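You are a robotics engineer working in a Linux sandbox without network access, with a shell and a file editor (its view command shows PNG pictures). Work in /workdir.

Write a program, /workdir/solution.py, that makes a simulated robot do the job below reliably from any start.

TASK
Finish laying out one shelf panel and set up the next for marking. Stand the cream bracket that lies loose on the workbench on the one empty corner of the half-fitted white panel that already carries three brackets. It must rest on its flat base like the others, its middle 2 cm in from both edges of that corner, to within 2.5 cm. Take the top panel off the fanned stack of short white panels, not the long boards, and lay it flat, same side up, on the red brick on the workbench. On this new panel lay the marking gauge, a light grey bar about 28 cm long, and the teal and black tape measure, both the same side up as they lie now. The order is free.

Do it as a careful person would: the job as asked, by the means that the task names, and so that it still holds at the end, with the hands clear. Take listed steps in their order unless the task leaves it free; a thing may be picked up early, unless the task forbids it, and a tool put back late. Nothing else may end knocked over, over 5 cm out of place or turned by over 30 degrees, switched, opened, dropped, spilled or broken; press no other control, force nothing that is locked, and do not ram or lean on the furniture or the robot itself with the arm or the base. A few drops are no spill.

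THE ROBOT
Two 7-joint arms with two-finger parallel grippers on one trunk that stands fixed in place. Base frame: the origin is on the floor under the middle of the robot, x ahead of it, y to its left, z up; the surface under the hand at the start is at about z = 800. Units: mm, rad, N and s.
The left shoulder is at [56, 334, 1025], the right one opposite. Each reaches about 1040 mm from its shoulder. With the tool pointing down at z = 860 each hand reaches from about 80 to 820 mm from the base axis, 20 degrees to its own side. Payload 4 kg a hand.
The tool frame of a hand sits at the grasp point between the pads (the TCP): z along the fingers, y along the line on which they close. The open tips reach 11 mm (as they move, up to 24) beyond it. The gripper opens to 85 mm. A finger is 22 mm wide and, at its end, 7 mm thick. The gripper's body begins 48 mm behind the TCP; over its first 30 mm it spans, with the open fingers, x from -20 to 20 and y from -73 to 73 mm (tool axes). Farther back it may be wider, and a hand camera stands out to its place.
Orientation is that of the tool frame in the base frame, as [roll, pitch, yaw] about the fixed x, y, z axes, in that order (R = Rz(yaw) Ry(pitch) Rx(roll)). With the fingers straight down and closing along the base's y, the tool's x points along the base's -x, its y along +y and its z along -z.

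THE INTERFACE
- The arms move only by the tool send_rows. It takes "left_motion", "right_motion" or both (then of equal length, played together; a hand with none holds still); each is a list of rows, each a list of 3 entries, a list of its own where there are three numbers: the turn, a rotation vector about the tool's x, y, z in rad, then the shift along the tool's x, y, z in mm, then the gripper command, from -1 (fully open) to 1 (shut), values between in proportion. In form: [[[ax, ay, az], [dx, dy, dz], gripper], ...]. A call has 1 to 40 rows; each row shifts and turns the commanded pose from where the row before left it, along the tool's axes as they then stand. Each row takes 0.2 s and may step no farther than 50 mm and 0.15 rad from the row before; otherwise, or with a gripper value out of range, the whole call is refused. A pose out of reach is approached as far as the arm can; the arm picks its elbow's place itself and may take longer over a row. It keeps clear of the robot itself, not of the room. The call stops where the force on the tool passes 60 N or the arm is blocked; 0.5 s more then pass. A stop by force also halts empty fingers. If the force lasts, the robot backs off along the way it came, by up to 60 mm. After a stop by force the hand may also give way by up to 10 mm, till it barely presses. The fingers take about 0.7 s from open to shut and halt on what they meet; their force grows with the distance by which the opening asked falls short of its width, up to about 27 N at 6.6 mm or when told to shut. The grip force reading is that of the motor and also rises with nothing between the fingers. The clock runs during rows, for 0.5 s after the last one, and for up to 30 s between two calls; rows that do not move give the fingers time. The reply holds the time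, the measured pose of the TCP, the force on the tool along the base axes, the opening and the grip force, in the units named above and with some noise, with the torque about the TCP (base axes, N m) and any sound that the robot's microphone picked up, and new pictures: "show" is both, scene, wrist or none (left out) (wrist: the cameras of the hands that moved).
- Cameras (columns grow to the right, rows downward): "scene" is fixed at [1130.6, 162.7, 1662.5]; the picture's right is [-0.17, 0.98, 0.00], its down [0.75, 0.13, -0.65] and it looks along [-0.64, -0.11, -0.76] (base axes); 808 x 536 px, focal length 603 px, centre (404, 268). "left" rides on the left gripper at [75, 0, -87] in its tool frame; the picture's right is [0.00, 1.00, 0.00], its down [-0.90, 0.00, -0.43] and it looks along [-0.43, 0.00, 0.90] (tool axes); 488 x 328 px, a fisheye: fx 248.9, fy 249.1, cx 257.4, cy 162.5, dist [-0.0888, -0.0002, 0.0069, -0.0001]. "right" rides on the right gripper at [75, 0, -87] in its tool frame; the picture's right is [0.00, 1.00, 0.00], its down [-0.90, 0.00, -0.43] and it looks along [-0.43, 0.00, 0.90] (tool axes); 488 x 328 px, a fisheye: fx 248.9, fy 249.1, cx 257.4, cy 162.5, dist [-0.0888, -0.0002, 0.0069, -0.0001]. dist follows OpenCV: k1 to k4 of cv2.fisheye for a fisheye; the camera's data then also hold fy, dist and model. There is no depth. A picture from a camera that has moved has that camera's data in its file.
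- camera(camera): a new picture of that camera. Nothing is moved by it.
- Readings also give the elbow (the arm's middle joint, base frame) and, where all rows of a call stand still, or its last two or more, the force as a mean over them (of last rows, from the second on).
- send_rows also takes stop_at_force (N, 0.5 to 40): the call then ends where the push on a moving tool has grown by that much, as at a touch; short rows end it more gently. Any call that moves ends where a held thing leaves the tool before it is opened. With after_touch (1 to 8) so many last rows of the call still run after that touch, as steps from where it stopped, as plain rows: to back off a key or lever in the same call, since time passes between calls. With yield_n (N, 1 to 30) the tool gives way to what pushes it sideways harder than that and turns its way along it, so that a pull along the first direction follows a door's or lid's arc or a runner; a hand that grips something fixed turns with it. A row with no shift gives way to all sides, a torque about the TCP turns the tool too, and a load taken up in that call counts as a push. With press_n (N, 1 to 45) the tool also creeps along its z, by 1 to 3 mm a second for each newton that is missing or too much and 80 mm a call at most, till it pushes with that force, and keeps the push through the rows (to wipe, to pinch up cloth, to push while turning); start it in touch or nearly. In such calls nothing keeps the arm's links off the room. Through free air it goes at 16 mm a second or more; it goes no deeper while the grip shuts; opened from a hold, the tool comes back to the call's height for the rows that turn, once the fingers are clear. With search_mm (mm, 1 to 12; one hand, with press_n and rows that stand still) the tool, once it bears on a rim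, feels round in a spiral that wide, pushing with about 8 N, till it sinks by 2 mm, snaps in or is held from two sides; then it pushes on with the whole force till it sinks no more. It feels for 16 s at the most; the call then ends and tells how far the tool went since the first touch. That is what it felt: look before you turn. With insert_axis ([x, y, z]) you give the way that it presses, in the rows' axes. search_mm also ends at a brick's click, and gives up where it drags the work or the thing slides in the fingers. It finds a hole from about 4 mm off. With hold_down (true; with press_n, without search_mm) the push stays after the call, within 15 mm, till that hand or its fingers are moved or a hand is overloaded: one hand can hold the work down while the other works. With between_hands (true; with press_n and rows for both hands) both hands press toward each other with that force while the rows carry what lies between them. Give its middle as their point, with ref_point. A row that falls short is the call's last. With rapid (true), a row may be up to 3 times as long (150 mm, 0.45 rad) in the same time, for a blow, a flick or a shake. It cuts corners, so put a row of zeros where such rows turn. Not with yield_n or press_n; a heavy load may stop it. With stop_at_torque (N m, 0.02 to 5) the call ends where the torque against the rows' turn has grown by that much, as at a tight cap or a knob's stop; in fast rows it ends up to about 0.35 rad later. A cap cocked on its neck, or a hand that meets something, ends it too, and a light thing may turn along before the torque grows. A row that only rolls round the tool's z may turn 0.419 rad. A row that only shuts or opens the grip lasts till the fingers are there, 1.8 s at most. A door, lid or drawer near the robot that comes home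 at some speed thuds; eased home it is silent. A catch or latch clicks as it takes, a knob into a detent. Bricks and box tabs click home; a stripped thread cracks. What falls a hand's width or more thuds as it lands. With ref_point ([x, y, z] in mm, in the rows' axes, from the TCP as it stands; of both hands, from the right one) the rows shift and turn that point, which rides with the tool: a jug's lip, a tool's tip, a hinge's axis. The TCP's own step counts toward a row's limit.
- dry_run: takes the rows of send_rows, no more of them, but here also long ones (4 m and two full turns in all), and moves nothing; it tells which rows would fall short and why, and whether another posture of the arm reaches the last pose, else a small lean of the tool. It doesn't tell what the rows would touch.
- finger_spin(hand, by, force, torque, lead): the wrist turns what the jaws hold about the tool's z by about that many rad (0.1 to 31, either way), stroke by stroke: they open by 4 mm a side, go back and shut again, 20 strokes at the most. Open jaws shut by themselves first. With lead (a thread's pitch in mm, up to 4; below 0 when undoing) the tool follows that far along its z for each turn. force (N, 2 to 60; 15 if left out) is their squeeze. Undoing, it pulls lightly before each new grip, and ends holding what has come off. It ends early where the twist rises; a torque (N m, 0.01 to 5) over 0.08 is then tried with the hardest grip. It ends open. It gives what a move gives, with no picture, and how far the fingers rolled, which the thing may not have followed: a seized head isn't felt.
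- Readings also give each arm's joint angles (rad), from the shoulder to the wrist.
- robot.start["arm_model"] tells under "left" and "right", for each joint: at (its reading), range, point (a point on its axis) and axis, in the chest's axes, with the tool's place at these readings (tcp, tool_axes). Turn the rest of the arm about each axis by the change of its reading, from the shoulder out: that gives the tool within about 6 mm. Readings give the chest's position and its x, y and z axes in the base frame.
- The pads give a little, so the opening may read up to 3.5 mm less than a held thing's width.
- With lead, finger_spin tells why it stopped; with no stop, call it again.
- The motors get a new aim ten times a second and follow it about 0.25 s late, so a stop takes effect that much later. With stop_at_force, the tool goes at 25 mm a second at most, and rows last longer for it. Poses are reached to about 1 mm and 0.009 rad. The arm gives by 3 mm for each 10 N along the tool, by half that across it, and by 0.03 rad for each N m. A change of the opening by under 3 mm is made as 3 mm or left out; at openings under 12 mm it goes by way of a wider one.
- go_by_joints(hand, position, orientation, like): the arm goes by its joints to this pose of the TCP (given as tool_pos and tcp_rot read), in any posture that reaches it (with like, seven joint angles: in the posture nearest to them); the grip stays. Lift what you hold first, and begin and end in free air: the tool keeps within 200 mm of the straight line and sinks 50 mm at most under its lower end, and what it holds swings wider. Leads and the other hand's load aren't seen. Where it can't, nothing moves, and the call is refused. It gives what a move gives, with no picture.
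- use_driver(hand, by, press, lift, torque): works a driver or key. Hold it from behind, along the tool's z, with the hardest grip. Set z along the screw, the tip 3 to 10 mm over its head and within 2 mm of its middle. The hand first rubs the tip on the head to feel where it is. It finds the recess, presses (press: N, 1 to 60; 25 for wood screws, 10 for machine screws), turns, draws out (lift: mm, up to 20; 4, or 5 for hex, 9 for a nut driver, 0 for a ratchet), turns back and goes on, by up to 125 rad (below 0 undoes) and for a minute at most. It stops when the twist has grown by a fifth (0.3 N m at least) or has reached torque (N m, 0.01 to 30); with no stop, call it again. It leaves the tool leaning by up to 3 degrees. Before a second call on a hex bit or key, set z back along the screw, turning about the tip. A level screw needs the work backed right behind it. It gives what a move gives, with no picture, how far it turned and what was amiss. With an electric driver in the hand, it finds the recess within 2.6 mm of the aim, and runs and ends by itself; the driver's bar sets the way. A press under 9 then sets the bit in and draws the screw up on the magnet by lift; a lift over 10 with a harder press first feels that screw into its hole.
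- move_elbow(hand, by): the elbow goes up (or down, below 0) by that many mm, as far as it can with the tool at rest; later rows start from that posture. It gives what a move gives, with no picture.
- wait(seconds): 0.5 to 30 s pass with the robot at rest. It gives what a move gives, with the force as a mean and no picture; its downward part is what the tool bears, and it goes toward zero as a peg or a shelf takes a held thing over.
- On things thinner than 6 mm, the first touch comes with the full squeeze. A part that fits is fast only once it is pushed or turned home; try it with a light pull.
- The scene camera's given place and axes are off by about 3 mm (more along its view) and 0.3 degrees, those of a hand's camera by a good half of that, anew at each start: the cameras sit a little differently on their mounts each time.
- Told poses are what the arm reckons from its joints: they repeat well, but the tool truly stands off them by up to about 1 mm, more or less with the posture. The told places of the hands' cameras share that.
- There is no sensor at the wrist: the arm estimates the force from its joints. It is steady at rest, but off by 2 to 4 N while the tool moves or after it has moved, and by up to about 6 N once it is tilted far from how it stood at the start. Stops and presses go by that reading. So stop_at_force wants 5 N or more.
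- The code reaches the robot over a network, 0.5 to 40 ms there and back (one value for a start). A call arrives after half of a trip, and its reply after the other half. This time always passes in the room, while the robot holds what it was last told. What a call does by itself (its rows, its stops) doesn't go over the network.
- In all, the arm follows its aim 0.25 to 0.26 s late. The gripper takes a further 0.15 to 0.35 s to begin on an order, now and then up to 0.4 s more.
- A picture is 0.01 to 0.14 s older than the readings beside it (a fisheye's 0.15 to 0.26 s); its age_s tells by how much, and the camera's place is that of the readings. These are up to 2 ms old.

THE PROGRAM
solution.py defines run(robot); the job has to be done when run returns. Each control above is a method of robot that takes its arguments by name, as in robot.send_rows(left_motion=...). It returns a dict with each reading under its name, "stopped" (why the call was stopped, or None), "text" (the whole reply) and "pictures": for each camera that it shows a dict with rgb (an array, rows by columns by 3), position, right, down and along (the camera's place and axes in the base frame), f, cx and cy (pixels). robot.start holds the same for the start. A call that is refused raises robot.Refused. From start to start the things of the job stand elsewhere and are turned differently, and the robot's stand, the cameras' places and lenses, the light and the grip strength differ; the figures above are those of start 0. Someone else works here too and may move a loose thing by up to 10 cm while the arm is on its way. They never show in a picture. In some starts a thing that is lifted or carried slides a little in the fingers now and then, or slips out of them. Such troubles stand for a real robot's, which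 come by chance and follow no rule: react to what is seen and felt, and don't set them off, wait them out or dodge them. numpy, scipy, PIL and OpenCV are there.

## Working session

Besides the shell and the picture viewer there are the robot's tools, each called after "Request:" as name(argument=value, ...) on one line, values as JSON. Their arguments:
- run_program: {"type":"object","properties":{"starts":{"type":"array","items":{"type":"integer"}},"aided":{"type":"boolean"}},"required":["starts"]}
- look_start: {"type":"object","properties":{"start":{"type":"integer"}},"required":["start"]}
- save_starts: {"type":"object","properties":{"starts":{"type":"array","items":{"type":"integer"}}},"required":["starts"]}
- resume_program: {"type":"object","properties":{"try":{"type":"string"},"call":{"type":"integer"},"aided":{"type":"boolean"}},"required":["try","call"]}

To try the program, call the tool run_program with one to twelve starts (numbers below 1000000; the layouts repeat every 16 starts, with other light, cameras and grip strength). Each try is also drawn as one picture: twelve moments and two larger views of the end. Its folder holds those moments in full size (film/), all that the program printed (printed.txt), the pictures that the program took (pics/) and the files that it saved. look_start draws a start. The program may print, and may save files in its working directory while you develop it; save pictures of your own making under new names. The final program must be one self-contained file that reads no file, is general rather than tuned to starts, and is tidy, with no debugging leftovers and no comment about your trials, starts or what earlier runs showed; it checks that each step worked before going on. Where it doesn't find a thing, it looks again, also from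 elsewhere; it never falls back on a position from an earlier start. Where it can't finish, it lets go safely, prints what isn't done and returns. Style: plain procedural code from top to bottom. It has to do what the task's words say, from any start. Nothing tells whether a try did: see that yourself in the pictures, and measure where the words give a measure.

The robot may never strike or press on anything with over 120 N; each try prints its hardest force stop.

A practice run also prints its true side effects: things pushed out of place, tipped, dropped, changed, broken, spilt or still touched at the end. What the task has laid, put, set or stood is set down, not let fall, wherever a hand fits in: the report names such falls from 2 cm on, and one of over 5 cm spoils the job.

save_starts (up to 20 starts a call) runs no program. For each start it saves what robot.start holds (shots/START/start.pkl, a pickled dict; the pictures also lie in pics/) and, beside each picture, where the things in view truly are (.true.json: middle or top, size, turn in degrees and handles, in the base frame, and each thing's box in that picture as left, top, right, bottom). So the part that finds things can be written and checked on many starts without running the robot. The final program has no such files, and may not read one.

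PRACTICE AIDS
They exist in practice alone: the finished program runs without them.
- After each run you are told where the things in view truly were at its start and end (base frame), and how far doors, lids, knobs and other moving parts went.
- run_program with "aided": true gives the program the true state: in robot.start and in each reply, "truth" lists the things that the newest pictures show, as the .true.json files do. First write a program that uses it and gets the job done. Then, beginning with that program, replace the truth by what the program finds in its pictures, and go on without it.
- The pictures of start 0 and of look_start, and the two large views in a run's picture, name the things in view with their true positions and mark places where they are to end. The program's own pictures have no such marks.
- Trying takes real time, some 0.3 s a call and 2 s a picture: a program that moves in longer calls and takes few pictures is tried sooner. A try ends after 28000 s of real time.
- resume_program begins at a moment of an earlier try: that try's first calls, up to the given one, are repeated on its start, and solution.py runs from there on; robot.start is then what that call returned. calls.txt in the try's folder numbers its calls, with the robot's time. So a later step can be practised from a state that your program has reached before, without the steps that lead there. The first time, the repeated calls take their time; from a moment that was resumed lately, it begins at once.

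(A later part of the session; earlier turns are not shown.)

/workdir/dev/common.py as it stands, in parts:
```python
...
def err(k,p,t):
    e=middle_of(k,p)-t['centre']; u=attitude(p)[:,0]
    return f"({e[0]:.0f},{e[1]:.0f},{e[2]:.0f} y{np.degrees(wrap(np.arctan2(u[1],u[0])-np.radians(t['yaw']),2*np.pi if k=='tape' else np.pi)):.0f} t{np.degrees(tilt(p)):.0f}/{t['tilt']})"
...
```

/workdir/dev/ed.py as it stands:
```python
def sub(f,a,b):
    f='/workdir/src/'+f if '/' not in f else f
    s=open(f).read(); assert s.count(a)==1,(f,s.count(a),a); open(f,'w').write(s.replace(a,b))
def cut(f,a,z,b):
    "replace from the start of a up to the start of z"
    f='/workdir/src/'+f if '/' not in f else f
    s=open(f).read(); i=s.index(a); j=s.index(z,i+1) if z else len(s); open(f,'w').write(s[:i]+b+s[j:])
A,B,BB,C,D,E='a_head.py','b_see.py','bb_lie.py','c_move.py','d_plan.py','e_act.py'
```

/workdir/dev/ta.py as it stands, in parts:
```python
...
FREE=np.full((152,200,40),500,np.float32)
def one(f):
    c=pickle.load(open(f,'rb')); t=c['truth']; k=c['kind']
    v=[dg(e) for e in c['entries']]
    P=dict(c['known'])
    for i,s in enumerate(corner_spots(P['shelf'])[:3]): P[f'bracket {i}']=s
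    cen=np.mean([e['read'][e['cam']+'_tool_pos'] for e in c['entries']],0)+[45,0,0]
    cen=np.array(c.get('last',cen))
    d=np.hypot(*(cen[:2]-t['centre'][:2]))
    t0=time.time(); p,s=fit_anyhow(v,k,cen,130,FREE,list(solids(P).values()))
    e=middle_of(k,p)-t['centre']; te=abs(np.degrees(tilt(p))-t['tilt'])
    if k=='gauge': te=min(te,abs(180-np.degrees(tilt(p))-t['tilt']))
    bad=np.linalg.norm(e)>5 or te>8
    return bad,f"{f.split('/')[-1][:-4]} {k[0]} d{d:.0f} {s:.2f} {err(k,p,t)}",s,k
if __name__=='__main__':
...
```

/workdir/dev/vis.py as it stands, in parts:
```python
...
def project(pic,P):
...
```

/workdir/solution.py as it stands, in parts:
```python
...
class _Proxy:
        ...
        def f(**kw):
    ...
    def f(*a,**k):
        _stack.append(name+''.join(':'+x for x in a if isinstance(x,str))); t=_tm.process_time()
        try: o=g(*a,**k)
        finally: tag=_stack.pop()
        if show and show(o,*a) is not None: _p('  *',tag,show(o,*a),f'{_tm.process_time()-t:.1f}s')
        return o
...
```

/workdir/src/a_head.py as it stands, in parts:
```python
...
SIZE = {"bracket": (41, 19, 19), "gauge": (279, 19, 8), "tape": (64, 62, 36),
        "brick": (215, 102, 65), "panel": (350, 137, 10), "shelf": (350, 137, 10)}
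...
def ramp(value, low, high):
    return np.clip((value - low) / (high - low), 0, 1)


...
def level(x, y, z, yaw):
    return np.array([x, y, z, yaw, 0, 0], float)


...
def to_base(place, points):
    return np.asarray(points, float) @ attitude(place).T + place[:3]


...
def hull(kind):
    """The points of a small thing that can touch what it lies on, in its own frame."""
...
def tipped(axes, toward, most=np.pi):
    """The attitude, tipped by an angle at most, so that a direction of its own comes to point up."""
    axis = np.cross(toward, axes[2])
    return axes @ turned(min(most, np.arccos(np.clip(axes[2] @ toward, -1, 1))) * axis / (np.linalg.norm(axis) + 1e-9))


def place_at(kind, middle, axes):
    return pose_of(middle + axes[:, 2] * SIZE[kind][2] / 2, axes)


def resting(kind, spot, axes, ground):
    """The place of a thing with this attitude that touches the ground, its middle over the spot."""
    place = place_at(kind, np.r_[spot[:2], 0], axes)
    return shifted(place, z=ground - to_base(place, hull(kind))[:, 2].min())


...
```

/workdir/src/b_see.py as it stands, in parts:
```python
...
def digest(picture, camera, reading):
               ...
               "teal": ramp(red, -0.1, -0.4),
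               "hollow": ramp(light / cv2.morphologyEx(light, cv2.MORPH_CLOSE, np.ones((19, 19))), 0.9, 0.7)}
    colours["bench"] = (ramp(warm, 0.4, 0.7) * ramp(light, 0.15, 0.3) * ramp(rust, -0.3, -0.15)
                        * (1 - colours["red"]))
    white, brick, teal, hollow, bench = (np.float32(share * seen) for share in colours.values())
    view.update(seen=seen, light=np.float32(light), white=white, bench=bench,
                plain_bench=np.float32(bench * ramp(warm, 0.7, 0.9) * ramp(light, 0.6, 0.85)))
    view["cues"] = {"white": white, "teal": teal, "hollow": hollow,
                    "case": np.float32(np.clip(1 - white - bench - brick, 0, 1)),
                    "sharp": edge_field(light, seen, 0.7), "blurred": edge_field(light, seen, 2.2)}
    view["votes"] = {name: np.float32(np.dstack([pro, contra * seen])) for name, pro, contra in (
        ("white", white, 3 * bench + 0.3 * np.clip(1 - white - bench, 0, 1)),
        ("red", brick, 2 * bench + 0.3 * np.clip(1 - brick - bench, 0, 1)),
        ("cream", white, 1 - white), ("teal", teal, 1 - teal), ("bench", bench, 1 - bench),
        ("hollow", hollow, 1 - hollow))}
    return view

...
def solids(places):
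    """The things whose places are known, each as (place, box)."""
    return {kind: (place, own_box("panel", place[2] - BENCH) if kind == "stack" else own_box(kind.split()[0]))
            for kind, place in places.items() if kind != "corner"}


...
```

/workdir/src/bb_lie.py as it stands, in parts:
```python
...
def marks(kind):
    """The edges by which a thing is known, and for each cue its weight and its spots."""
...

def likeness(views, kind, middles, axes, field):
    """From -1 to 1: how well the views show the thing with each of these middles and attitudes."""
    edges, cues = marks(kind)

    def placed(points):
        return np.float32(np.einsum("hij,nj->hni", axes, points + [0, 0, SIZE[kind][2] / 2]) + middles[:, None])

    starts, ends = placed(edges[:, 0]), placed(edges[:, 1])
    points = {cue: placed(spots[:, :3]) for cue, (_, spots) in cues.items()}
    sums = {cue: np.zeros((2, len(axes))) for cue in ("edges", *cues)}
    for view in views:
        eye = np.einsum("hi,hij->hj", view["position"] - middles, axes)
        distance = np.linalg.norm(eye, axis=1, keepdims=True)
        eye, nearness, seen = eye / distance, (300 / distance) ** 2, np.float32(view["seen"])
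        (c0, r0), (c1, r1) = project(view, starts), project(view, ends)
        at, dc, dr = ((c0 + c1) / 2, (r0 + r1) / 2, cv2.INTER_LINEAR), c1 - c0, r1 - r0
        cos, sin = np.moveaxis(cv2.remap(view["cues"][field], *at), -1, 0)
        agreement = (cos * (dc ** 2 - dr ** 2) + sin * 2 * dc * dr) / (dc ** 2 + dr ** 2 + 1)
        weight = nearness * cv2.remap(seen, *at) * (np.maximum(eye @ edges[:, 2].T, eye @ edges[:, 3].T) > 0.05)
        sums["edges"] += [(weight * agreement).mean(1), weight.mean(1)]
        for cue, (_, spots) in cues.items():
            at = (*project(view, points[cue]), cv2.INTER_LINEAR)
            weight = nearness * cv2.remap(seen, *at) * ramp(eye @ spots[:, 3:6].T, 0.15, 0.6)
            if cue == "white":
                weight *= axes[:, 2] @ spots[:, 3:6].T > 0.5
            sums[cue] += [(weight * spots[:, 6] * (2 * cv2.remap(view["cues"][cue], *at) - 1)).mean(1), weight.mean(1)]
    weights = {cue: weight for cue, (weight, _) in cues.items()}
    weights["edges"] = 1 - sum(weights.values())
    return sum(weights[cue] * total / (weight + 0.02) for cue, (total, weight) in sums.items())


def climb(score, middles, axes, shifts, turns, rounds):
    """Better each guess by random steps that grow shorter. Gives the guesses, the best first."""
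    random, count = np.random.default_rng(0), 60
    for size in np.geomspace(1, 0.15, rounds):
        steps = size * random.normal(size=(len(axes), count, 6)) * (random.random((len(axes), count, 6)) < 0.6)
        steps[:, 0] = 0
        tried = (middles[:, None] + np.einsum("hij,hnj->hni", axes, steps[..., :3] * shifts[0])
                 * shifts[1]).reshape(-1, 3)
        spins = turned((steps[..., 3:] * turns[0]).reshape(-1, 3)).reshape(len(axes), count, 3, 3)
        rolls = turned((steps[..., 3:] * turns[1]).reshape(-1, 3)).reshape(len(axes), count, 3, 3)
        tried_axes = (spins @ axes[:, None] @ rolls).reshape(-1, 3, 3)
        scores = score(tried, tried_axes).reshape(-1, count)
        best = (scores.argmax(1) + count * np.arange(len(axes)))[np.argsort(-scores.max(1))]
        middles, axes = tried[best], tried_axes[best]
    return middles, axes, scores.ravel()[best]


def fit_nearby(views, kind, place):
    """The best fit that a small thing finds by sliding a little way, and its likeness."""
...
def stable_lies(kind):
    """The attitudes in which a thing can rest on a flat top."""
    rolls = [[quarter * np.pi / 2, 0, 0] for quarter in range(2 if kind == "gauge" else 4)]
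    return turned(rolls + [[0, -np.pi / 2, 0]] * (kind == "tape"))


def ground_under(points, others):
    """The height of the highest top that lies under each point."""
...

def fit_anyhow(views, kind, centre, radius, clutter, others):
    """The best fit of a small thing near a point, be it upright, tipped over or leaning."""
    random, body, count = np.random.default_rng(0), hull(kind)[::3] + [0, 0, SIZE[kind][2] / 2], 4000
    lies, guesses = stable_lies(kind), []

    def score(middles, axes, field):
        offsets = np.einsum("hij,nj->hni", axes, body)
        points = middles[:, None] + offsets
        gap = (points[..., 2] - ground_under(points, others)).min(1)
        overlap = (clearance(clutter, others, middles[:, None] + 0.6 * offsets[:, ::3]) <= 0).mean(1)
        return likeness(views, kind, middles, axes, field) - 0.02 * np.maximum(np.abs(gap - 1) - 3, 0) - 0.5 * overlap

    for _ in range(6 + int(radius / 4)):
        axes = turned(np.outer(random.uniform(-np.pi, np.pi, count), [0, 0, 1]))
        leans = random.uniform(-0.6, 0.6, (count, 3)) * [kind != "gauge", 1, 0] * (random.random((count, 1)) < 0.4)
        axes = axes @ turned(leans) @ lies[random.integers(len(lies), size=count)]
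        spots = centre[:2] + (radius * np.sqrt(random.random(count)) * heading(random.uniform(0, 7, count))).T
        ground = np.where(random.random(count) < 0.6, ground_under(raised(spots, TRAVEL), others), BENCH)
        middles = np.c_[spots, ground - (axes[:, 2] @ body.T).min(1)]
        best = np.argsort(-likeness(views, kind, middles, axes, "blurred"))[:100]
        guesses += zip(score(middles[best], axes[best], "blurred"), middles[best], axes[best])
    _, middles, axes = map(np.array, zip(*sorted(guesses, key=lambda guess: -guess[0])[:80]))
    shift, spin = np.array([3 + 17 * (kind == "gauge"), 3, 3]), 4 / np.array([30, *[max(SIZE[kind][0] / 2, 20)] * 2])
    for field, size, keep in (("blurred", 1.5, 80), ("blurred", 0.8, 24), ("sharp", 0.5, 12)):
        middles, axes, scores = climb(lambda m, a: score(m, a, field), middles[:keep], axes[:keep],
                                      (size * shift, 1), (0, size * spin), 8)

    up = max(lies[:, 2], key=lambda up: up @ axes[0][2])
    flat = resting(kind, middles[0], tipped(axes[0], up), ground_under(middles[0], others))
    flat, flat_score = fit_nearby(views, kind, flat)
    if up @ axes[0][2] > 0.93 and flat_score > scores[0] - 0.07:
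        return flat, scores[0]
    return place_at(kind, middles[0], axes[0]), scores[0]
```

```bash
cd /workdir; python3 - <<'EOF'
exec(open('/workdir/dev/ed.py').read())
cut(BB,'def likeness(','def climb','''def likeness(views, kind, middles, axes, field):
    """From -1 to 1: how well the views show the thing with each of these middles and attitudes.

    What is mostly hidden or out of view counts for less.
    """
    edges, cues = marks(kind)
    sums = {cue: np.zeros((3, len(axes))) for cue in ("edges", *cues)}

    def placed(points):
        return np.float32(np.einsum("hij,nj->hni", axes, points + [0, 0, SIZE[kind][2] / 2]) + middles[:, None])

    starts, ends = placed(edges[:, 0]), placed(edges[:, 1])
    points = {cue: placed(spots[:, :3]) for cue, (_, spots) in cues.items()}
    for view in views:
        eye = np.einsum("hi,hij->hj", view["position"] - middles, axes)
        distance = np.linalg.norm(eye, axis=1, keepdims=True)
        eye, nearness = eye / distance, (300 / distance) ** 2
        (c0, r0), (c1, r1) = project(view, starts), project(view, ends)
        at, dc, dr = ((c0 + c1) / 2, (r0 + r1) / 2, cv2.INTER_LINEAR), c1 - c0, r1 - r0
        cos, sin = np.moveaxis(cv2.remap(view["cues"][field], *at), -1, 0)
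        found = [("edges", at, np.maximum(eye @ edges[:, 2].T, eye @ edges[:, 3].T) > 0.05,
                  (cos * (dc ** 2 - dr ** 2) + sin * 2 * dc * dr) / (dc ** 2 + dr ** 2 + 1))]
        for cue, (_, spots) in cues.items():
            at, normals = (*project(view, points[cue]), cv2.INTER_LINEAR), spots[:, 3:6].T
            facing = ramp(eye @ normals, 0.15, 0.6) * ((axes[:, 2] @ normals > 0.5) | (cue != "white"))
            found.append((cue, at, facing, spots[:, 6] * (2 * cv2.remap(view["cues"][cue], *at) - 1)))
        for cue, at, facing, agreement in found:
            seen = nearness * facing * cv2.remap(np.float32(view["seen"]), *at)
            sums[cue] += [(seen * agreement).mean(1), seen.mean(1), (nearness * facing).mean(1)]
    weights = {cue: weight for cue, (weight, _) in cues.items()}
    weights["edges"] = 1 - sum(weights.values())
    return sum(weights[cue] * total / (np.maximum(seen, 0.4 * whole) + 0.02) for cue, (total, seen, whole) in sums.items())


''')
cut(BB,'    up = max(lies[:, 2]',None,'''    return settled(views, kind, middles[0], axes[0], ground_under(middles[0], others)), scores[0]


''')
sub(BB,'def fit_anyhow(','''def settled(views, kind, middle, axes, ground):
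    """The place for a fit: flat on the ground, unless the thing clearly leans on something."""
    up = max(stable_lies(kind)[:, 2], key=lambda up: up @ axes[2])
    if kind == "gauge":
        axes = tipped(axes, up * np.sqrt(1 - axes[2, 0] ** 2) + [axes[2, 0], 0, 0])
    place, flat = place_at(kind, middle, axes), resting(kind, middle, tipped(axes, up), ground)
    if np.abs(to_base(place, hull(kind)) - to_base(flat, hull(kind)))[:, 2].max() > 9:
        return place
    return fit_nearby(views, kind, flat)[0]


def fit_anyhow(''')
sub(B,'''"case": np.float32(np.clip(1 - white - bench - brick, 0, 1)),''','''"case": np.clip(1 - white - bench - brick, 0, 1) * cv2.dilate(teal, np.ones((61, 61))),''')
T='/workdir/dev/ta.py'
sub(T,'''    return bad,f"{f.split('/')[-1][:-4]} {k[0]} d{d:.0f} {s:.2f} {err(k,p,t)}",s,k''','''    O=list(solids(P).values()); tp=level(*t['centre'][:2],999,np.radians(t['yaw'])); h=SIZE[k][0]/2+8; w=max(SIZE[k][1]/2+8,h*(k=='tape'))
    q,s2=fit_anyhow(v,k,cen,130,FREE,O+[(tp,(-h,h,-w,w,-300,0))]) if not bad else (p,s)
    return bad,f"{f.split('/')[-1][4:-4]} {k[0]} d{d:.0f} {s:.2f} {err(k,p,t)} false {s2:.2f} {err(k,q,t)}",s,k''')
EOF
sed -i 's/ground = np.where(random.random(count) < 0.6, ground_under(raised(spots, TRAVEL), others), BENCH)/ground = np.where(random.random(count) < 0.6, ground_under(raised(spots, BENCH + 100), others), BENCH)/' src/bb_lie.py
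export OMP_NUM_THREADS=1 OPENBLAS_NUM_THREADS=1; python3 dev/ta.py '*'
```

```text
    start12_00 b d106 0.66 (-2,-1,0 y0 t0/0) false 0.51 (-114,-96,27 y55 t84/0)
    start12_01 b d24 0.67 (-2,-0,0 y3 t0/0) false 0.50 (92,7,7 y-2 t95/0)
    start12_02 g d5 0.88 (-2,1,0 y-0 t0/180) false 0.63 (-101,-30,28 y1 t11/180)
    start12_03 g d13 0.84 (-2,2,0 y-0 t0/180) false 0.52 (-104,-112,10 y-6 t0/180)
    start12_10 t d4 0.60 (3,2,0 y-1 t0/0) false 0.24 (-135,31,18 y28 t102/0)
    start12_11 t d20 0.57 (3,2,0 y-2 t0/0) false 0.25 (-139,45,15 y31 t105/0)
    start12_41 t d21 0.59 (3,2,0 y-2 t0/0) false 0.24 (-155,28,13 y9 t105/0)
    start13_00 b d62 0.62 (-1,1,1 y-2 t90/90) false 0.49 (54,50,36 y24 t65/90)
    start13_01 b d109 0.68 (-0,-1,1 y-1 t0/0) false 0.58 (34,33,6 y82 t105/0)
    start13_02 t d61 0.59 (2,-3,0 y-0 t0/0) false 0.22 (-65,-75,113 y-13 t71/0)
    start13_03 t d24 0.58 (1,-2,0 y-1 t0/0) false 0.10 (-40,-9,18 y1 t69/0)
    start13_04 t d1 0.62 (2,-2,0 y0 t0/0) false 0.17 (-148,-6,111 y177 t81/0)
    start13_05 g d2 0.88 (2,-2,0 y-0 t0/0) false 0.66 (-117,-51,10 y3 t0/0)
    start13_07 g d26 0.89 (0,-3,0 y0 t0/0) false 0.70 (-33,-91,10 y3 t0/0)
    start13_09 g d29 0.89 (-1,-2,0 y-0 t0/0) false 0.69 (-11,-98,10 y6 t0/0)
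    start14_00 b d2 0.71 (-2,0,0 y-2 t0/0) false 0.59 (57,8,34 y62 t93/0)
    start14_01 b d24 0.66 (-2,1,1 y0 t0/0) false 0.52 (34,34,30 y61 t90/0)
    start14_08 g d27 0.76 (-2,3,0 y-1 t2/2) false 0.63 (-96,90,138 y5 t28/2)
    start14_10 g d12 0.76 (-2,2,1 y-0 t2/2) false 0.64 (-70,107,134 y2 t90/2)
    start14_13 g d84 0.90 (-0,2,1 y1 t1/172) false 0.55 (-66,-3,70 y0 t0/172)
    start14_14 g d12 0.89 (-1,-0,-3 y0 t0/178) false 0.65 (-60,1,72 y-9 t0/178)
    start14_15 g d14 0.83 (-0,-1,-3 y-1 t0/179) false 0.71 (-60,-49,156 y-12 t34/179)
    start14_16 t d20 0.71 (-2,0,0 y-0 t0/0) false 0.19 (-130,42,89 y165 t64/0)
    start14_17 t d109 0.48 (1,1,-1 y-113 t90/90) false 0.18 (-225,-20,71 y-128 t99/90)
    start14_18 t d28 0.46 (3,-1,-1 y175 t90/90) false 0.13 (-122,12,78 y-117 t63/90)
BAD start14_19 t d124 0.46 (9,-1,4 y-92 t76/90) false 0.46 (9,-1,4 y-92 t76/90)
    start14_22 t d14 0.40 (1,1,-1 y-97 t90/90) false 0.18 (-103,47,73 y-125 t66/90)
BAD start14_23 t d114 0.43 (-0,-1,7 y-149 t83/90) false 0.43 (-0,-1,7 y-149 t83/90)
    start14_32 g d22 0.70 (-1,3,0 y0 t0/180) false 0.65 (-50,55,157 y2 t37/180)
BAD start14_36 t d20 0.28 (2,-6,6 y-177 t84/90) false 0.28 (2,-6,6 y-177 t84/90)
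BAD start14_37 t d135 0.50 (6,4,-1 y-125 t90/90) false 0.50 (6,4,-1 y-125 t90/90)
    start14_40 t d39 0.26 (4,2,-1 y-141 t90/90) false 0.20 (-119,86,112 y5 t99/90)
bracket 6 good, scores [0.62 0.64 0.67 0.71]
gauge 11 good, scores [0.7  0.76 0.88 0.9 ]
tape 11 good, scores [0.26 0.4  0.58 0.71]
169s
```

```bash
cd /workdir && wc -l src/* && cat src/a_head.py src/b_see.py
```

```text
  196 src/a_head.py
  271 src/b_see.py
  178 src/bb_lie.py
  162 src/c_move.py
  259 src/d_plan.py
  369 src/e_act.py
 1435 total
"""Fit the last bracket, lay the top panel on the brick, and lay the gauge and the tape on it.

A pose of a hand is [x, y, z, yaw, lean x, lean y]: the tool points down, is turned by yaw, and
its tips swing toward (lean x, lean y). A place of a thing is alike, for the middle of its top.
"shelf" is the half-fitted panel, "panel" the one that goes from the stack to the brick.
"""
from functools import cache
from itertools import product
from types import SimpleNamespace

import cv2
import numpy as np
from scipy import ndimage, optimize
from scipy.spatial.transform import Rotation

HANDS = ("left", "right")
SIDE = {"left": 1, "right": -1}
DOWN = np.diag([-1.0, 1.0, -1.0])
UPPER_ARM, FOREARM, WRIST_TO_TCP = 421.0, 314.0, 310.0
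STRETCH = 722.0         # the farthest that the wrist is sent from the shoulder
OPEN = 85.0

BENCH = 800.0
TRAVEL = BENCH + 235    # an empty hand at this height passes over everything
AREA = (200, 960, -500, 500)
WORK_AREA = (220, 900, -400, 400)
VOXEL = 5.0

SMALL = ("bracket", "gauge", "tape")
SOUGHT = ("shelf", "brick", "panel", "tape", "gauge", "bracket")
SIZE = {"bracket": (41, 19, 19), "gauge": (279, 19, 8), "tape": (64, 62, 36),
        "brick": (215, 102, 65), "panel": (350, 137, 10), "shelf": (350, 137, 10)}
COLOUR = {"bracket": "cream", "gauge": "white", "tape": "teal",
          "brick": "red", "panel": "white", "shelf": "white"}
GOOD_FIT = {"bracket": 0.25, "gauge": 0.55, "tape": 0.25, "brick": 0.25, "panel": 0.3, "shelf": 0.4}
GOOD_LIKENESS = {"bracket": 0.3, "gauge": 0.45, "tape": 0.35}
TRIES = 8
CLAMP_LEAN = 0.3        # the hands lean apart by this much when they hold the panel between them
CLAMP_FORCE = 18.0
LOOP = -2.5             # the way that the tape's wrist loop points, in its own frame
ASIDE_COST = 9.0        # a thing that would be harder to get at than this is set aside beforehand


class Trouble(Exception):
    """A step did not work out."""


# ---------------------------------------------------------------- geometry

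def wrap(angle, period=2 * np.pi):
    return (angle + period / 2) % period - period / 2


def heading(yaw):
    return np.array([np.cos(yaw), np.sin(yaw)])


def ramp(value, low, high):
    return np.clip((value - low) / (high - low), 0, 1)


def turned(rotation_vector):
    return Rotation.from_rotvec(rotation_vector).as_matrix()


def attitude(pose):
    c, s = np.cos(pose[3]), np.sin(pose[3])
    upright = np.array([[c, -s, 0], [s, c, 0], [0, 0, 1]])
    return turned([pose[5], -pose[4], 0]) @ upright if pose[4] or pose[5] else upright


def pose_of(position, axes):
    lean = heading(np.arctan2(-axes[1, 2], -axes[0, 2])) * np.arccos(np.clip(axes[2, 2], -1, 1))
    upright = turned([-lean[1], lean[0], 0]) @ axes
    return np.r_[position, np.arctan2(upright[1, 0], upright[0, 0]), lean]


def level(x, y, z, yaw):
    return np.array([x, y, z, yaw, 0, 0], float)


def tilt(pose):
    return np.hypot(*pose[4:])


def to_base(place, points):
    return np.asarray(points, float) @ attitude(place).T + place[:3]


def to_own(place, points):
    return (np.asarray(points, float) - place[:3]) @ attitude(place)


def middle_of(kind, place):
    return to_base(place, [0, 0, -SIZE[kind][2] / 2])


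def tool_axes(pose):
    return attitude(pose) @ DOWN


def shifted(pose, x=0.0, y=0.0, z=0.0, yaw=0.0):
    return pose + [x, y, z, yaw, 0, 0]


def box_skin(box, gap):
    """Points on the faces of the box (x0, x1, y0, y1, z0, z1), at most gap apart."""
    ticks = [np.linspace(a, b, int(np.ceil(abs(b - a) / gap)) + 1) for a, b in zip(box[::2], box[1::2])]
    points = np.stack(np.meshgrid(*ticks, indexing="ij"), -1)
    skin = np.ones(points.shape[:3], bool)
    skin[1:-1, 1:-1, 1:-1] = False
    return points[skin]


def own_box(kind, height=None):
    length, width, thickness = SIZE[kind]
    return (-length / 2, length / 2, -width / 2, width / 2, -(height or thickness), 0)


def box_distance(place, box, points):
    own = to_own(place, points)
    outside = np.maximum(np.maximum(np.array(box[::2]) - own, own - box[1::2]), 0)
    return np.linalg.norm(outside, axis=-1)


def circle(radius, count):
    return radius * heading(np.linspace(0, 2 * np.pi, count, endpoint=False)).T


def raised(flat, z):
    return np.c_[flat, np.full(len(flat), z)]


def tape_outline():
    """The tape's case from above: two rounded corners, a round shoulder, the nose and the lock."""
    return np.vstack([circle(13, 24) + [-20, 18], circle(13, 24) + [-20, -18], circle(31, 24),
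                      [[32, 31], [38, 7], [38, -5]]])


@cache
def hull(kind):
    """The points of a small thing that can touch what it lies on, in its own frame."""
    if kind == "tape":
        return np.vstack([raised(tape_outline(), -4), raised(tape_outline(), -32),
                          raised(circle(26, 12), 0), raised(circle(26, 12), -36)])
    if kind == "bracket":
        ears = np.vstack([circle(7, 8) + [13.5, 0], circle(7, 8) - [13.5, 0]])
        return np.vstack([box_skin((-8, 8, -9.5, 9.5, -19, 0), 10), raised(ears, -19)])
    return box_skin(own_box(kind), 19)


def tipped(axes, toward, most=np.pi):
    """The attitude, tipped by an angle at most, so that a direction of its own comes to point up."""
    axis = np.cross(toward, axes[2])
    return axes @ turned(min(most, np.arccos(np.clip(axes[2] @ toward, -1, 1))) * axis / (np.linalg.norm(axis) + 1e-9))


def place_at(kind, middle, axes):
    return pose_of(middle + axes[:, 2] * SIZE[kind][2] / 2, axes)


def resting(kind, spot, axes, ground):
    """The place of a thing with this attitude that touches the ground, its middle over the spot."""
    place = place_at(kind, np.r_[spot[:2], 0], axes)
    return shifted(place, z=ground - to_base(place, hull(kind))[:, 2].min())


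def tip_reach(opening):
    """How far the finger tips stand beyond the TCP."""
    return np.sqrt(57.15 ** 2 - (opening / 2 - 5) ** 2) - 32.6


def finger_boxes(opening, side):
    inner, tip = opening / 2, tip_reach(opening)
    return [(-11, 11, side * inner, side * (inner + 7), tip - 18, tip),
            (-11, 11, side * inner, side * (inner + 14), tip - 38, tip - 18),
            (-18, 18, side * inner, side * (inner + 32), tip - 62, tip - 38)]


@cache
def hand_points(opening):
    """Points on the fingers, and on the rest of the hand, in the tool frame."""
    links = 62 + 13 * opening / OPEN
    fingers, rest = [], []
    for side in (1, -1):
        tip, pad, link = finger_boxes(opening, side)
        fingers += [box_skin(tip, 8), box_skin(pad, 12)]
        rest.append(box_skin(link, 14))
    for box in ((-20, 20, -links, links, -95, tip_reach(opening) - 62), (-54, -33, -16, 16, -120, -82),
                (62, 100, -15, 15, -120, -83), (40, 80, -45, 45, -180, -140)):
        rest.append(box_skin(box, 14))
    for radius, z in ((38, -100), (38, -120), (46, -140), (46, -170), (46, -200), (50, -250), (55, -310)):
        rest.append(raised(circle(radius, 20), z))
    return np.vstack(fingers), np.vstack(rest)


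# ---------------------------------------------------------------- seeing

def project(view, points):
    axes = np.array([view["right"], view["down"], view["along"]], np.float32)
    x, y, z = np.moveaxis((np.float32(points) - np.float32(view["position"])) @ axes.T, -1, 0)
    if view.get("model") == "fisheye":
        radius = np.hypot(x, y) + 1e-6
        angle = np.minimum(np.arctan2(radius, z), 1.6)
        scale = angle * np.polyval(np.float32([*view["dist"][::-1], 1]), angle ** 2) / radius
    else:
        scale = 1 / np.maximum(z, 1)
    column = view["cx"] + view["f"] * scale * x
    row = view["cy"] + view.get("fy", view["f"]) * scale * y
    return np.float32(column), np.float32(row)


def sample(view, image, points, interpolation=cv2.INTER_LINEAR):
    """The image's values where the points show in the view; zero outside of it."""
    points = np.asarray(points)
    column, row = project(view, points.reshape(len(points), -1, 3))
    return cv2.remap(image, column, row, interpolation).reshape(points.shape[:-1] + image.shape[2:])


def silhouette(view, points, margin=0):
    mask = np.zeros(view["rgb"].shape[:2], np.uint8)
    outline = np.clip(np.stack(project(view, points), -1), -3000, 3000)
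    cv2.fillConvexPoly(mask, cv2.convexHull(np.int32(np.round(outline))), 1)
    return cv2.dilate(mask, np.ones((2 * margin + 1,) * 2, np.uint8)) > 0


def unhidden(view, pose, opening):
    """The pixels of a hand camera that lie in its image circle and clear of its own gripper."""
    rows, columns = np.indices(view["rgb"].shape[:2])
    seen = np.hypot(columns - view["cx"], rows - view["cy"]) < 0.96 * view["f"]
    parts = [[(-20, 20, -75, 75, -90, -50)]]
    for side in (1, -1):
        tip, pad, link = finger_boxes(opening, side)
        parts += [[tip, pad], [link, (-18, 18, side * 5, side * 20, -60, -50)]]
    for part in parts:
        points = np.vstack([box_skin(box, 10) for box in part])
        seen &= ~silhouette(view, points @ tool_axes(pose).T + pose[:3], 3)
    return seen


def edge_field(light, seen, blur):
    """For each pixel: the cosine and sine of twice the direction of its edge, if it has one."""
    gx, gy = (cv2.Scharr(np.float32(np.log(light)), -1, dx, 1 - dx) / 32 for dx in (1, 0))
    square = gx ** 2 + gy ** 2
    field = np.dstack([gy ** 2 - gx ** 2, -2 * gx * gy]) / (square + 0.035 ** 2)[..., None]
    return cv2.GaussianBlur(np.float32(field * seen[..., None]), (0, 0), blur)


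def digest(picture, camera, reading):
    """A picture with its pixels sorted into colours, which are measured against the bench's brown."""
    view = dict(picture)
    rgb = cv2.GaussianBlur(np.float32(picture["rgb"]), (0, 0), 0.7) + 6
    red, blue = np.log(rgb[..., 0] / rgb[..., 1]), np.log(rgb[..., 2] / rgb[..., 1])
    light = rgb.mean(-1)
    seen = np.ones(light.shape, bool)
    if camera in HANDS:
        seen = unhidden(view, measured(reading, camera), reading[camera + "_grip_width"])
    wood = seen & (red - blue > 0.4) & (np.abs(red + 0.85 * blue) < 0.14) & (light > 45)
    red0, blue0, light0 = 0.29, -0.35, 110.0
    if wood.sum() > 2000:
        red0, blue0, light0 = (np.median(channel[wood]) for channel in (red, blue, light))
    warm = (red - blue) / (red0 - blue0)
    rust = red - blue * red0 / blue0
    light = light / light0
    colours = {"white": ramp(warm, 0.7, 0.35) * ramp(light, 0.5, 0.8) * ramp(rust, -0.3, -0.15),
               "red": ramp(rust, 0.13, 0.22) * ramp(red - red0, 0.08, 0.18) * ramp(light, 0.3, 0.5),
               "teal": ramp(red, -0.1, -0.4),
               "hollow": ramp(light / cv2.morphologyEx(light, cv2.MORPH_CLOSE, np.ones((19, 19))), 0.9, 0.7)}
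    colours["bench"] = (ramp(warm, 0.4, 0.7) * ramp(light, 0.15, 0.3) * ramp(rust, -0.3, -0.15)
                        * (1 - colours["red"]))
    white, brick, teal, hollow, bench = (np.float32(share * seen) for share in colours.values())
    view.update(seen=seen, light=np.float32(light), white=white, bench=bench,
                plain_bench=np.float32(bench * ramp(warm, 0.7, 0.9) * ramp(light, 0.6, 0.85)))
    view["cues"] = {"white": white, "teal": teal, "hollow": hollow,
                    "case": np.clip(1 - white - bench - brick, 0, 1) * cv2.dilate(teal, np.ones((61, 61))),
                    "sharp": edge_field(light, seen, 0.7), "blurred": edge_field(light, seen, 2.2)}
    view["votes"] = {name: np.float32(np.dstack([pro, contra * seen])) for name, pro, contra in (
        ("white", white, 3 * bench + 0.3 * np.clip(1 - white - bench, 0, 1)),
        ("red", brick, 2 * bench + 0.3 * np.clip(1 - brick - bench, 0, 1)),
        ("cream", white, 1 - white), ("teal", teal, 1 - teal), ("bench", bench, 1 - bench),
        ("hollow", hollow, 1 - hollow))}
    return view


def evidence(views, colour, points):
    """From -1 to 1: whether the views agree that the points have this colour; 0 if none sees them.

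    A view that shows the bench counts most, as it proves the point empty; other colours may
    belong to something that stands in the way.
    """
    total = 0
    for view in views:
        nearness = (300 / np.linalg.norm(points - view["position"], axis=-1)) ** 3
        total = total + sample(view, view["votes"][colour], points) * nearness[..., None]
    pro, contra = total[..., 0], total[..., 1]
    return (pro - contra) / (pro + contra + 0.005)


def pattern(kind, u, v):
    """Where, in a thing's own frame, its colour is wanted (1) and unwanted (-1)."""
    length, width, _ = SIZE[kind]
    if kind == "tape":
        radius = np.hypot(u, v)
        band = (np.abs(u * np.cos(1.0) + v * np.sin(1.0) - 10) < 3.5) & (radius < 19)
        teal = band | ((radius > 19) & (radius < 26))
        for tab in (0.38, 1.8, 2.9):
            teal |= (np.abs(wrap(np.arctan2(v, u) - tab)) < 0.15) & (radius > 19) & (radius < 31)
        return np.where(teal, 1, -1 * (radius < 34))
    if kind == "bracket":
        body = ((np.abs(u) < 8) & (np.abs(v) < 9.5)) | (np.hypot(np.maximum(np.abs(u) - 13.5, 0), v) < 7)
        socket = (np.abs(u) < 6) & (np.abs(v) < 7)
        return np.where(body, 1 * ~socket, -1 * ((np.abs(u) < 29) & (np.abs(v) < 18)))
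    depth = np.minimum(length / 2 - np.abs(u), width / 2 - np.abs(v))
    ends = 1 + 3 * (kind == "gauge") * (np.abs(u) > length / 2 - 10)
    return np.where(depth > 0, 1 * (depth < 12), -1 * (depth > -12)) * ends


def stencil(kind, yaw, step):
    """The pattern on a grid of the base frame, scaled so that a perfect match scores 1."""
    half = int(np.hypot(*SIZE[kind][:2]) / 2 / step + 14 / step)
    x, y = np.meshgrid(*[np.arange(-half, half + 1) * step] * 2, indexing="ij")
    signs = pattern(kind, x * np.cos(yaw) + y * np.sin(yaw), y * np.cos(yaw) - x * np.sin(yaw))
    weights = signs / np.where(signs > 0, 2 * signs[signs > 0].sum(), -2 * signs[signs < 0].sum())
    return x, y, np.float32(weights)


def grid(area, z, step):
    x, y = np.meshgrid(np.arange(area[0], area[1], step), np.arange(area[2], area[3], step), indexing="ij")
    return np.stack([x, y, np.full(x.shape, z)], -1)


def around(place, radius):
    return (place[0] - radius, place[0] + radius, place[1] - radius, place[1] + radius)


def refine(views, kind, place):
    """The best fit near a place, and its score."""
    length = SIZE[kind][0]
    u, v, weights = stencil(kind, 0.0, 1.5 if length < 100 else 3.0)
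    used = weights != 0
    own = np.stack([u, v, np.zeros(u.shape)], -1)
    if kind == "bracket":
        own[..., 2] = -16 * (np.abs(u) > 8 + 5 * (weights < 0))
    socket = own[(np.abs(u) < 4) & (np.abs(v) < 6)]

    def moved(change):
        return shifted(place, *change[:2], yaw=change[2] / (length / 2))

    def misfit(change):
        score = evidence(views, COLOUR[kind], to_base(moved(change), own[used])) @ weights[used]
        if kind == "bracket":
            score = 0.8 * score + 0.2 * evidence(views, "hollow", to_base(moved(change), socket)).mean()
        return 0.001 * np.hypot(*change[:2]) - score

    best = optimize.minimize(misfit, np.zeros(3), method="Nelder-Mead", options={
        "initial_simplex": np.vstack([np.zeros(3), 4 * np.eye(3)]), "xatol": 0.3, "fatol": 1e-3, "maxfev": 90})
    return moved(best.x), -best.fun


def search(views, kind, top, area=WORK_AREA, room=None):
    """The place in the area where a thing with its top at this height fits best, and its score.

    If given, room tells how far points are from all else that is known to stand there.
    """
    length = SIZE[kind][0]
    step = 2.0 if length < 100 else 4.0
    rim = length / 2 + 16
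    points = grid(np.add(area, [-rim, rim, -rim, rim]), top - 8 * (kind == "bracket"), step)
    chart = np.float32(evidence(views, COLOUR[kind], points))
    allowed = ((points[..., :2] >= area[::2]) & (points[..., :2] <= area[1::2])).all(-1)
    if room:
        allowed &= room(points) > 6
    if kind == "bracket":
        allowed &= cv2.dilate(np.float32(evidence(views, "hollow", points + [0, 0, 7])), np.ones((3, 3))) > 0
        allowed &= cv2.blur(np.float32(evidence(views, "bench", points)), (29, 29)) > -0.2
    period = 2 * np.pi if kind == "tape" else np.pi
    fits = []
    for yaw in np.arange(0, period, np.radians(12 if length < 100 else 3)):
        scores = np.where(allowed, cv2.filter2D(chart, -1, stencil(kind, yaw, step)[2]), -1)
        for end in (1, -1) if kind == "panel" else ():
            scores -= ndimage.shift(cv2.blur(chart, (7, 7)) > 0, end * (length / 2 + 30) / step * heading(yaw), order=0)
        at = np.unravel_index(scores.argmax(), scores.shape)
        fits.append((scores[at], points[at][0], points[at][1], top, yaw))
    score, *best = max(fits)
    return refine(views, kind, level(*best)) if score > 0 else (level(*best), 0.0)


def search_panel(views):
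    """The top panel of the stack: seen from all round, its outline fits at one height alone."""
    place, _ = search(views, "panel", BENCH + 85)
    fits = [refine(views, "panel", level(*place[:2], top, place[3])) for top in BENCH + np.arange(40, 140, 10)]
    return max(fits, key=lambda fit: fit[1])


def corner_spots(shelf):
    """The places for a bracket on the shelf's four corners, ears across the shelf."""
    length, width, _ = SIZE["shelf"]
    return [level(*to_base(shelf, [u * (length / 2 - 18), v * (width / 2 - 22), SIZE["bracket"][2]]),
                  shelf[3] + np.pi / 2) for u, v in product((1, -1), repeat=2)]


def socket_darkness(views, spot):
    """How much darker than the shelf the darkest patch at a corner is: near 0 if it is bare."""
    u, v = np.meshgrid(np.arange(-14, 15, 2), np.arange(-12, 13, 2), indexing="ij")
    points = to_base(spot, np.stack([u, v, np.full(u.shape, -12)], -1))
    found = []
    for view in views:
        offset = view["position"] - spot[:3]
        if sample(view, np.float32(view["seen"]), points).min() > 0.9:
            light = cv2.blur(sample(view, view["light"], points), (3, 3))
            found.append((offset[2] / np.linalg.norm(offset) ** 2, 1 - light.min() / np.percentile(light, 85)))
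    return np.median([darkness for _, darkness in sorted(found)[-3:]]) if found else np.nan


def solids(places):
    """The things whose places are known, each as (place, box)."""
    return {kind: (place, own_box("panel", place[2] - BENCH) if kind == "stack" else own_box(kind.split()[0]))
            for kind, place in places.items() if kind != "corner"}


def map_clutter(views, places):
    """For each voxel, the distance to what stands on the bench besides the known things.

    A voxel is free where the views look through it onto the bench or onto a known thing. Dull
    brown counts less than plain bench, as the shaded side of a white thing is dull brown too.
    """
    heights = BENCH + np.arange(15, 215, VOXEL)
    voxels = np.stack([grid(AREA, z, VOXEL) for z in heights], 2)
    ground = grid(AREA, BENCH, VOXEL)
    bench_seen = sum(sample(view, view["bench"], ground) > 0.9 for view in views) >= 2
    front = ground[np.argmax(bench_seen.sum(1) > 60), 0, 0] + 20
    free, blocked = np.zeros((2,) + voxels.shape[:3])
    for view in views:
        floor = np.where(view["bench"] > 0.6, BENCH, 0)
        trust = np.maximum(view["plain_bench"], 0.3)
        for kind, (place, box) in solids(places).items():
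            if kind != "stack":
                fitting = view["white"] < 0.5 if kind in ("tape", "brick") else view["light"] > 0.5
                known = silhouette(view, to_base(place, box_skin(box, 20)), 2) & fitting & (floor == 0)
                floor[known], trust[known] = place[2], 0.6
        inner = ndimage.binary_erosion((floor > 0) & view["seen"])
        layers = np.float32(np.dstack([floor, trust * inner, view["seen"] & (floor == 0)]))
        floor, trust, unknown = np.moveaxis(sample(view, layers, voxels, cv2.INTER_NEAREST), -1, 0)
        camera = view["position"]
        landing = camera[0] + (voxels[..., 0] - camera[0]) * (camera[2] - BENCH) / (camera[2] - voxels[..., 2])
        free += trust * (voxels[..., 2] > floor)
        blocked += unknown * (landing > front)
    taken = (blocked >= 2) & (free < 0.18 * blocked)
    for place, box in solids(places).values():
        taken &= box_distance(place, box, voxels) > 8
    taken = ndimage.binary_opening(taken, np.ones((2, 2, 2)))
    labels, _ = ndimage.label(taken)
    taken &= np.isin(labels, labels[:, :, 0]) & (np.bincount(labels.ravel())[labels] > 100)
    return np.float32(ndimage.distance_transform_edt(~taken, sampling=VOXEL))


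def clearance(clutter, others, points):
    """The distance of each point from the clutter and from the other things."""
    index = (points - [AREA[0], AREA[2], BENCH + 15]) / VOXEL
    beyond = np.linalg.norm(index - np.clip(index, 0, np.array(clutter.shape) - 1), axis=-1) * VOXEL
    distance = ndimage.map_coordinates(clutter, np.moveaxis(index, -1, 0), order=1, mode="nearest")
    distance = np.hypot(distance, beyond) - VOXEL / 2
    for place, box in others:
        distance = np.minimum(distance, box_distance(place, box, points))
    return distance
```

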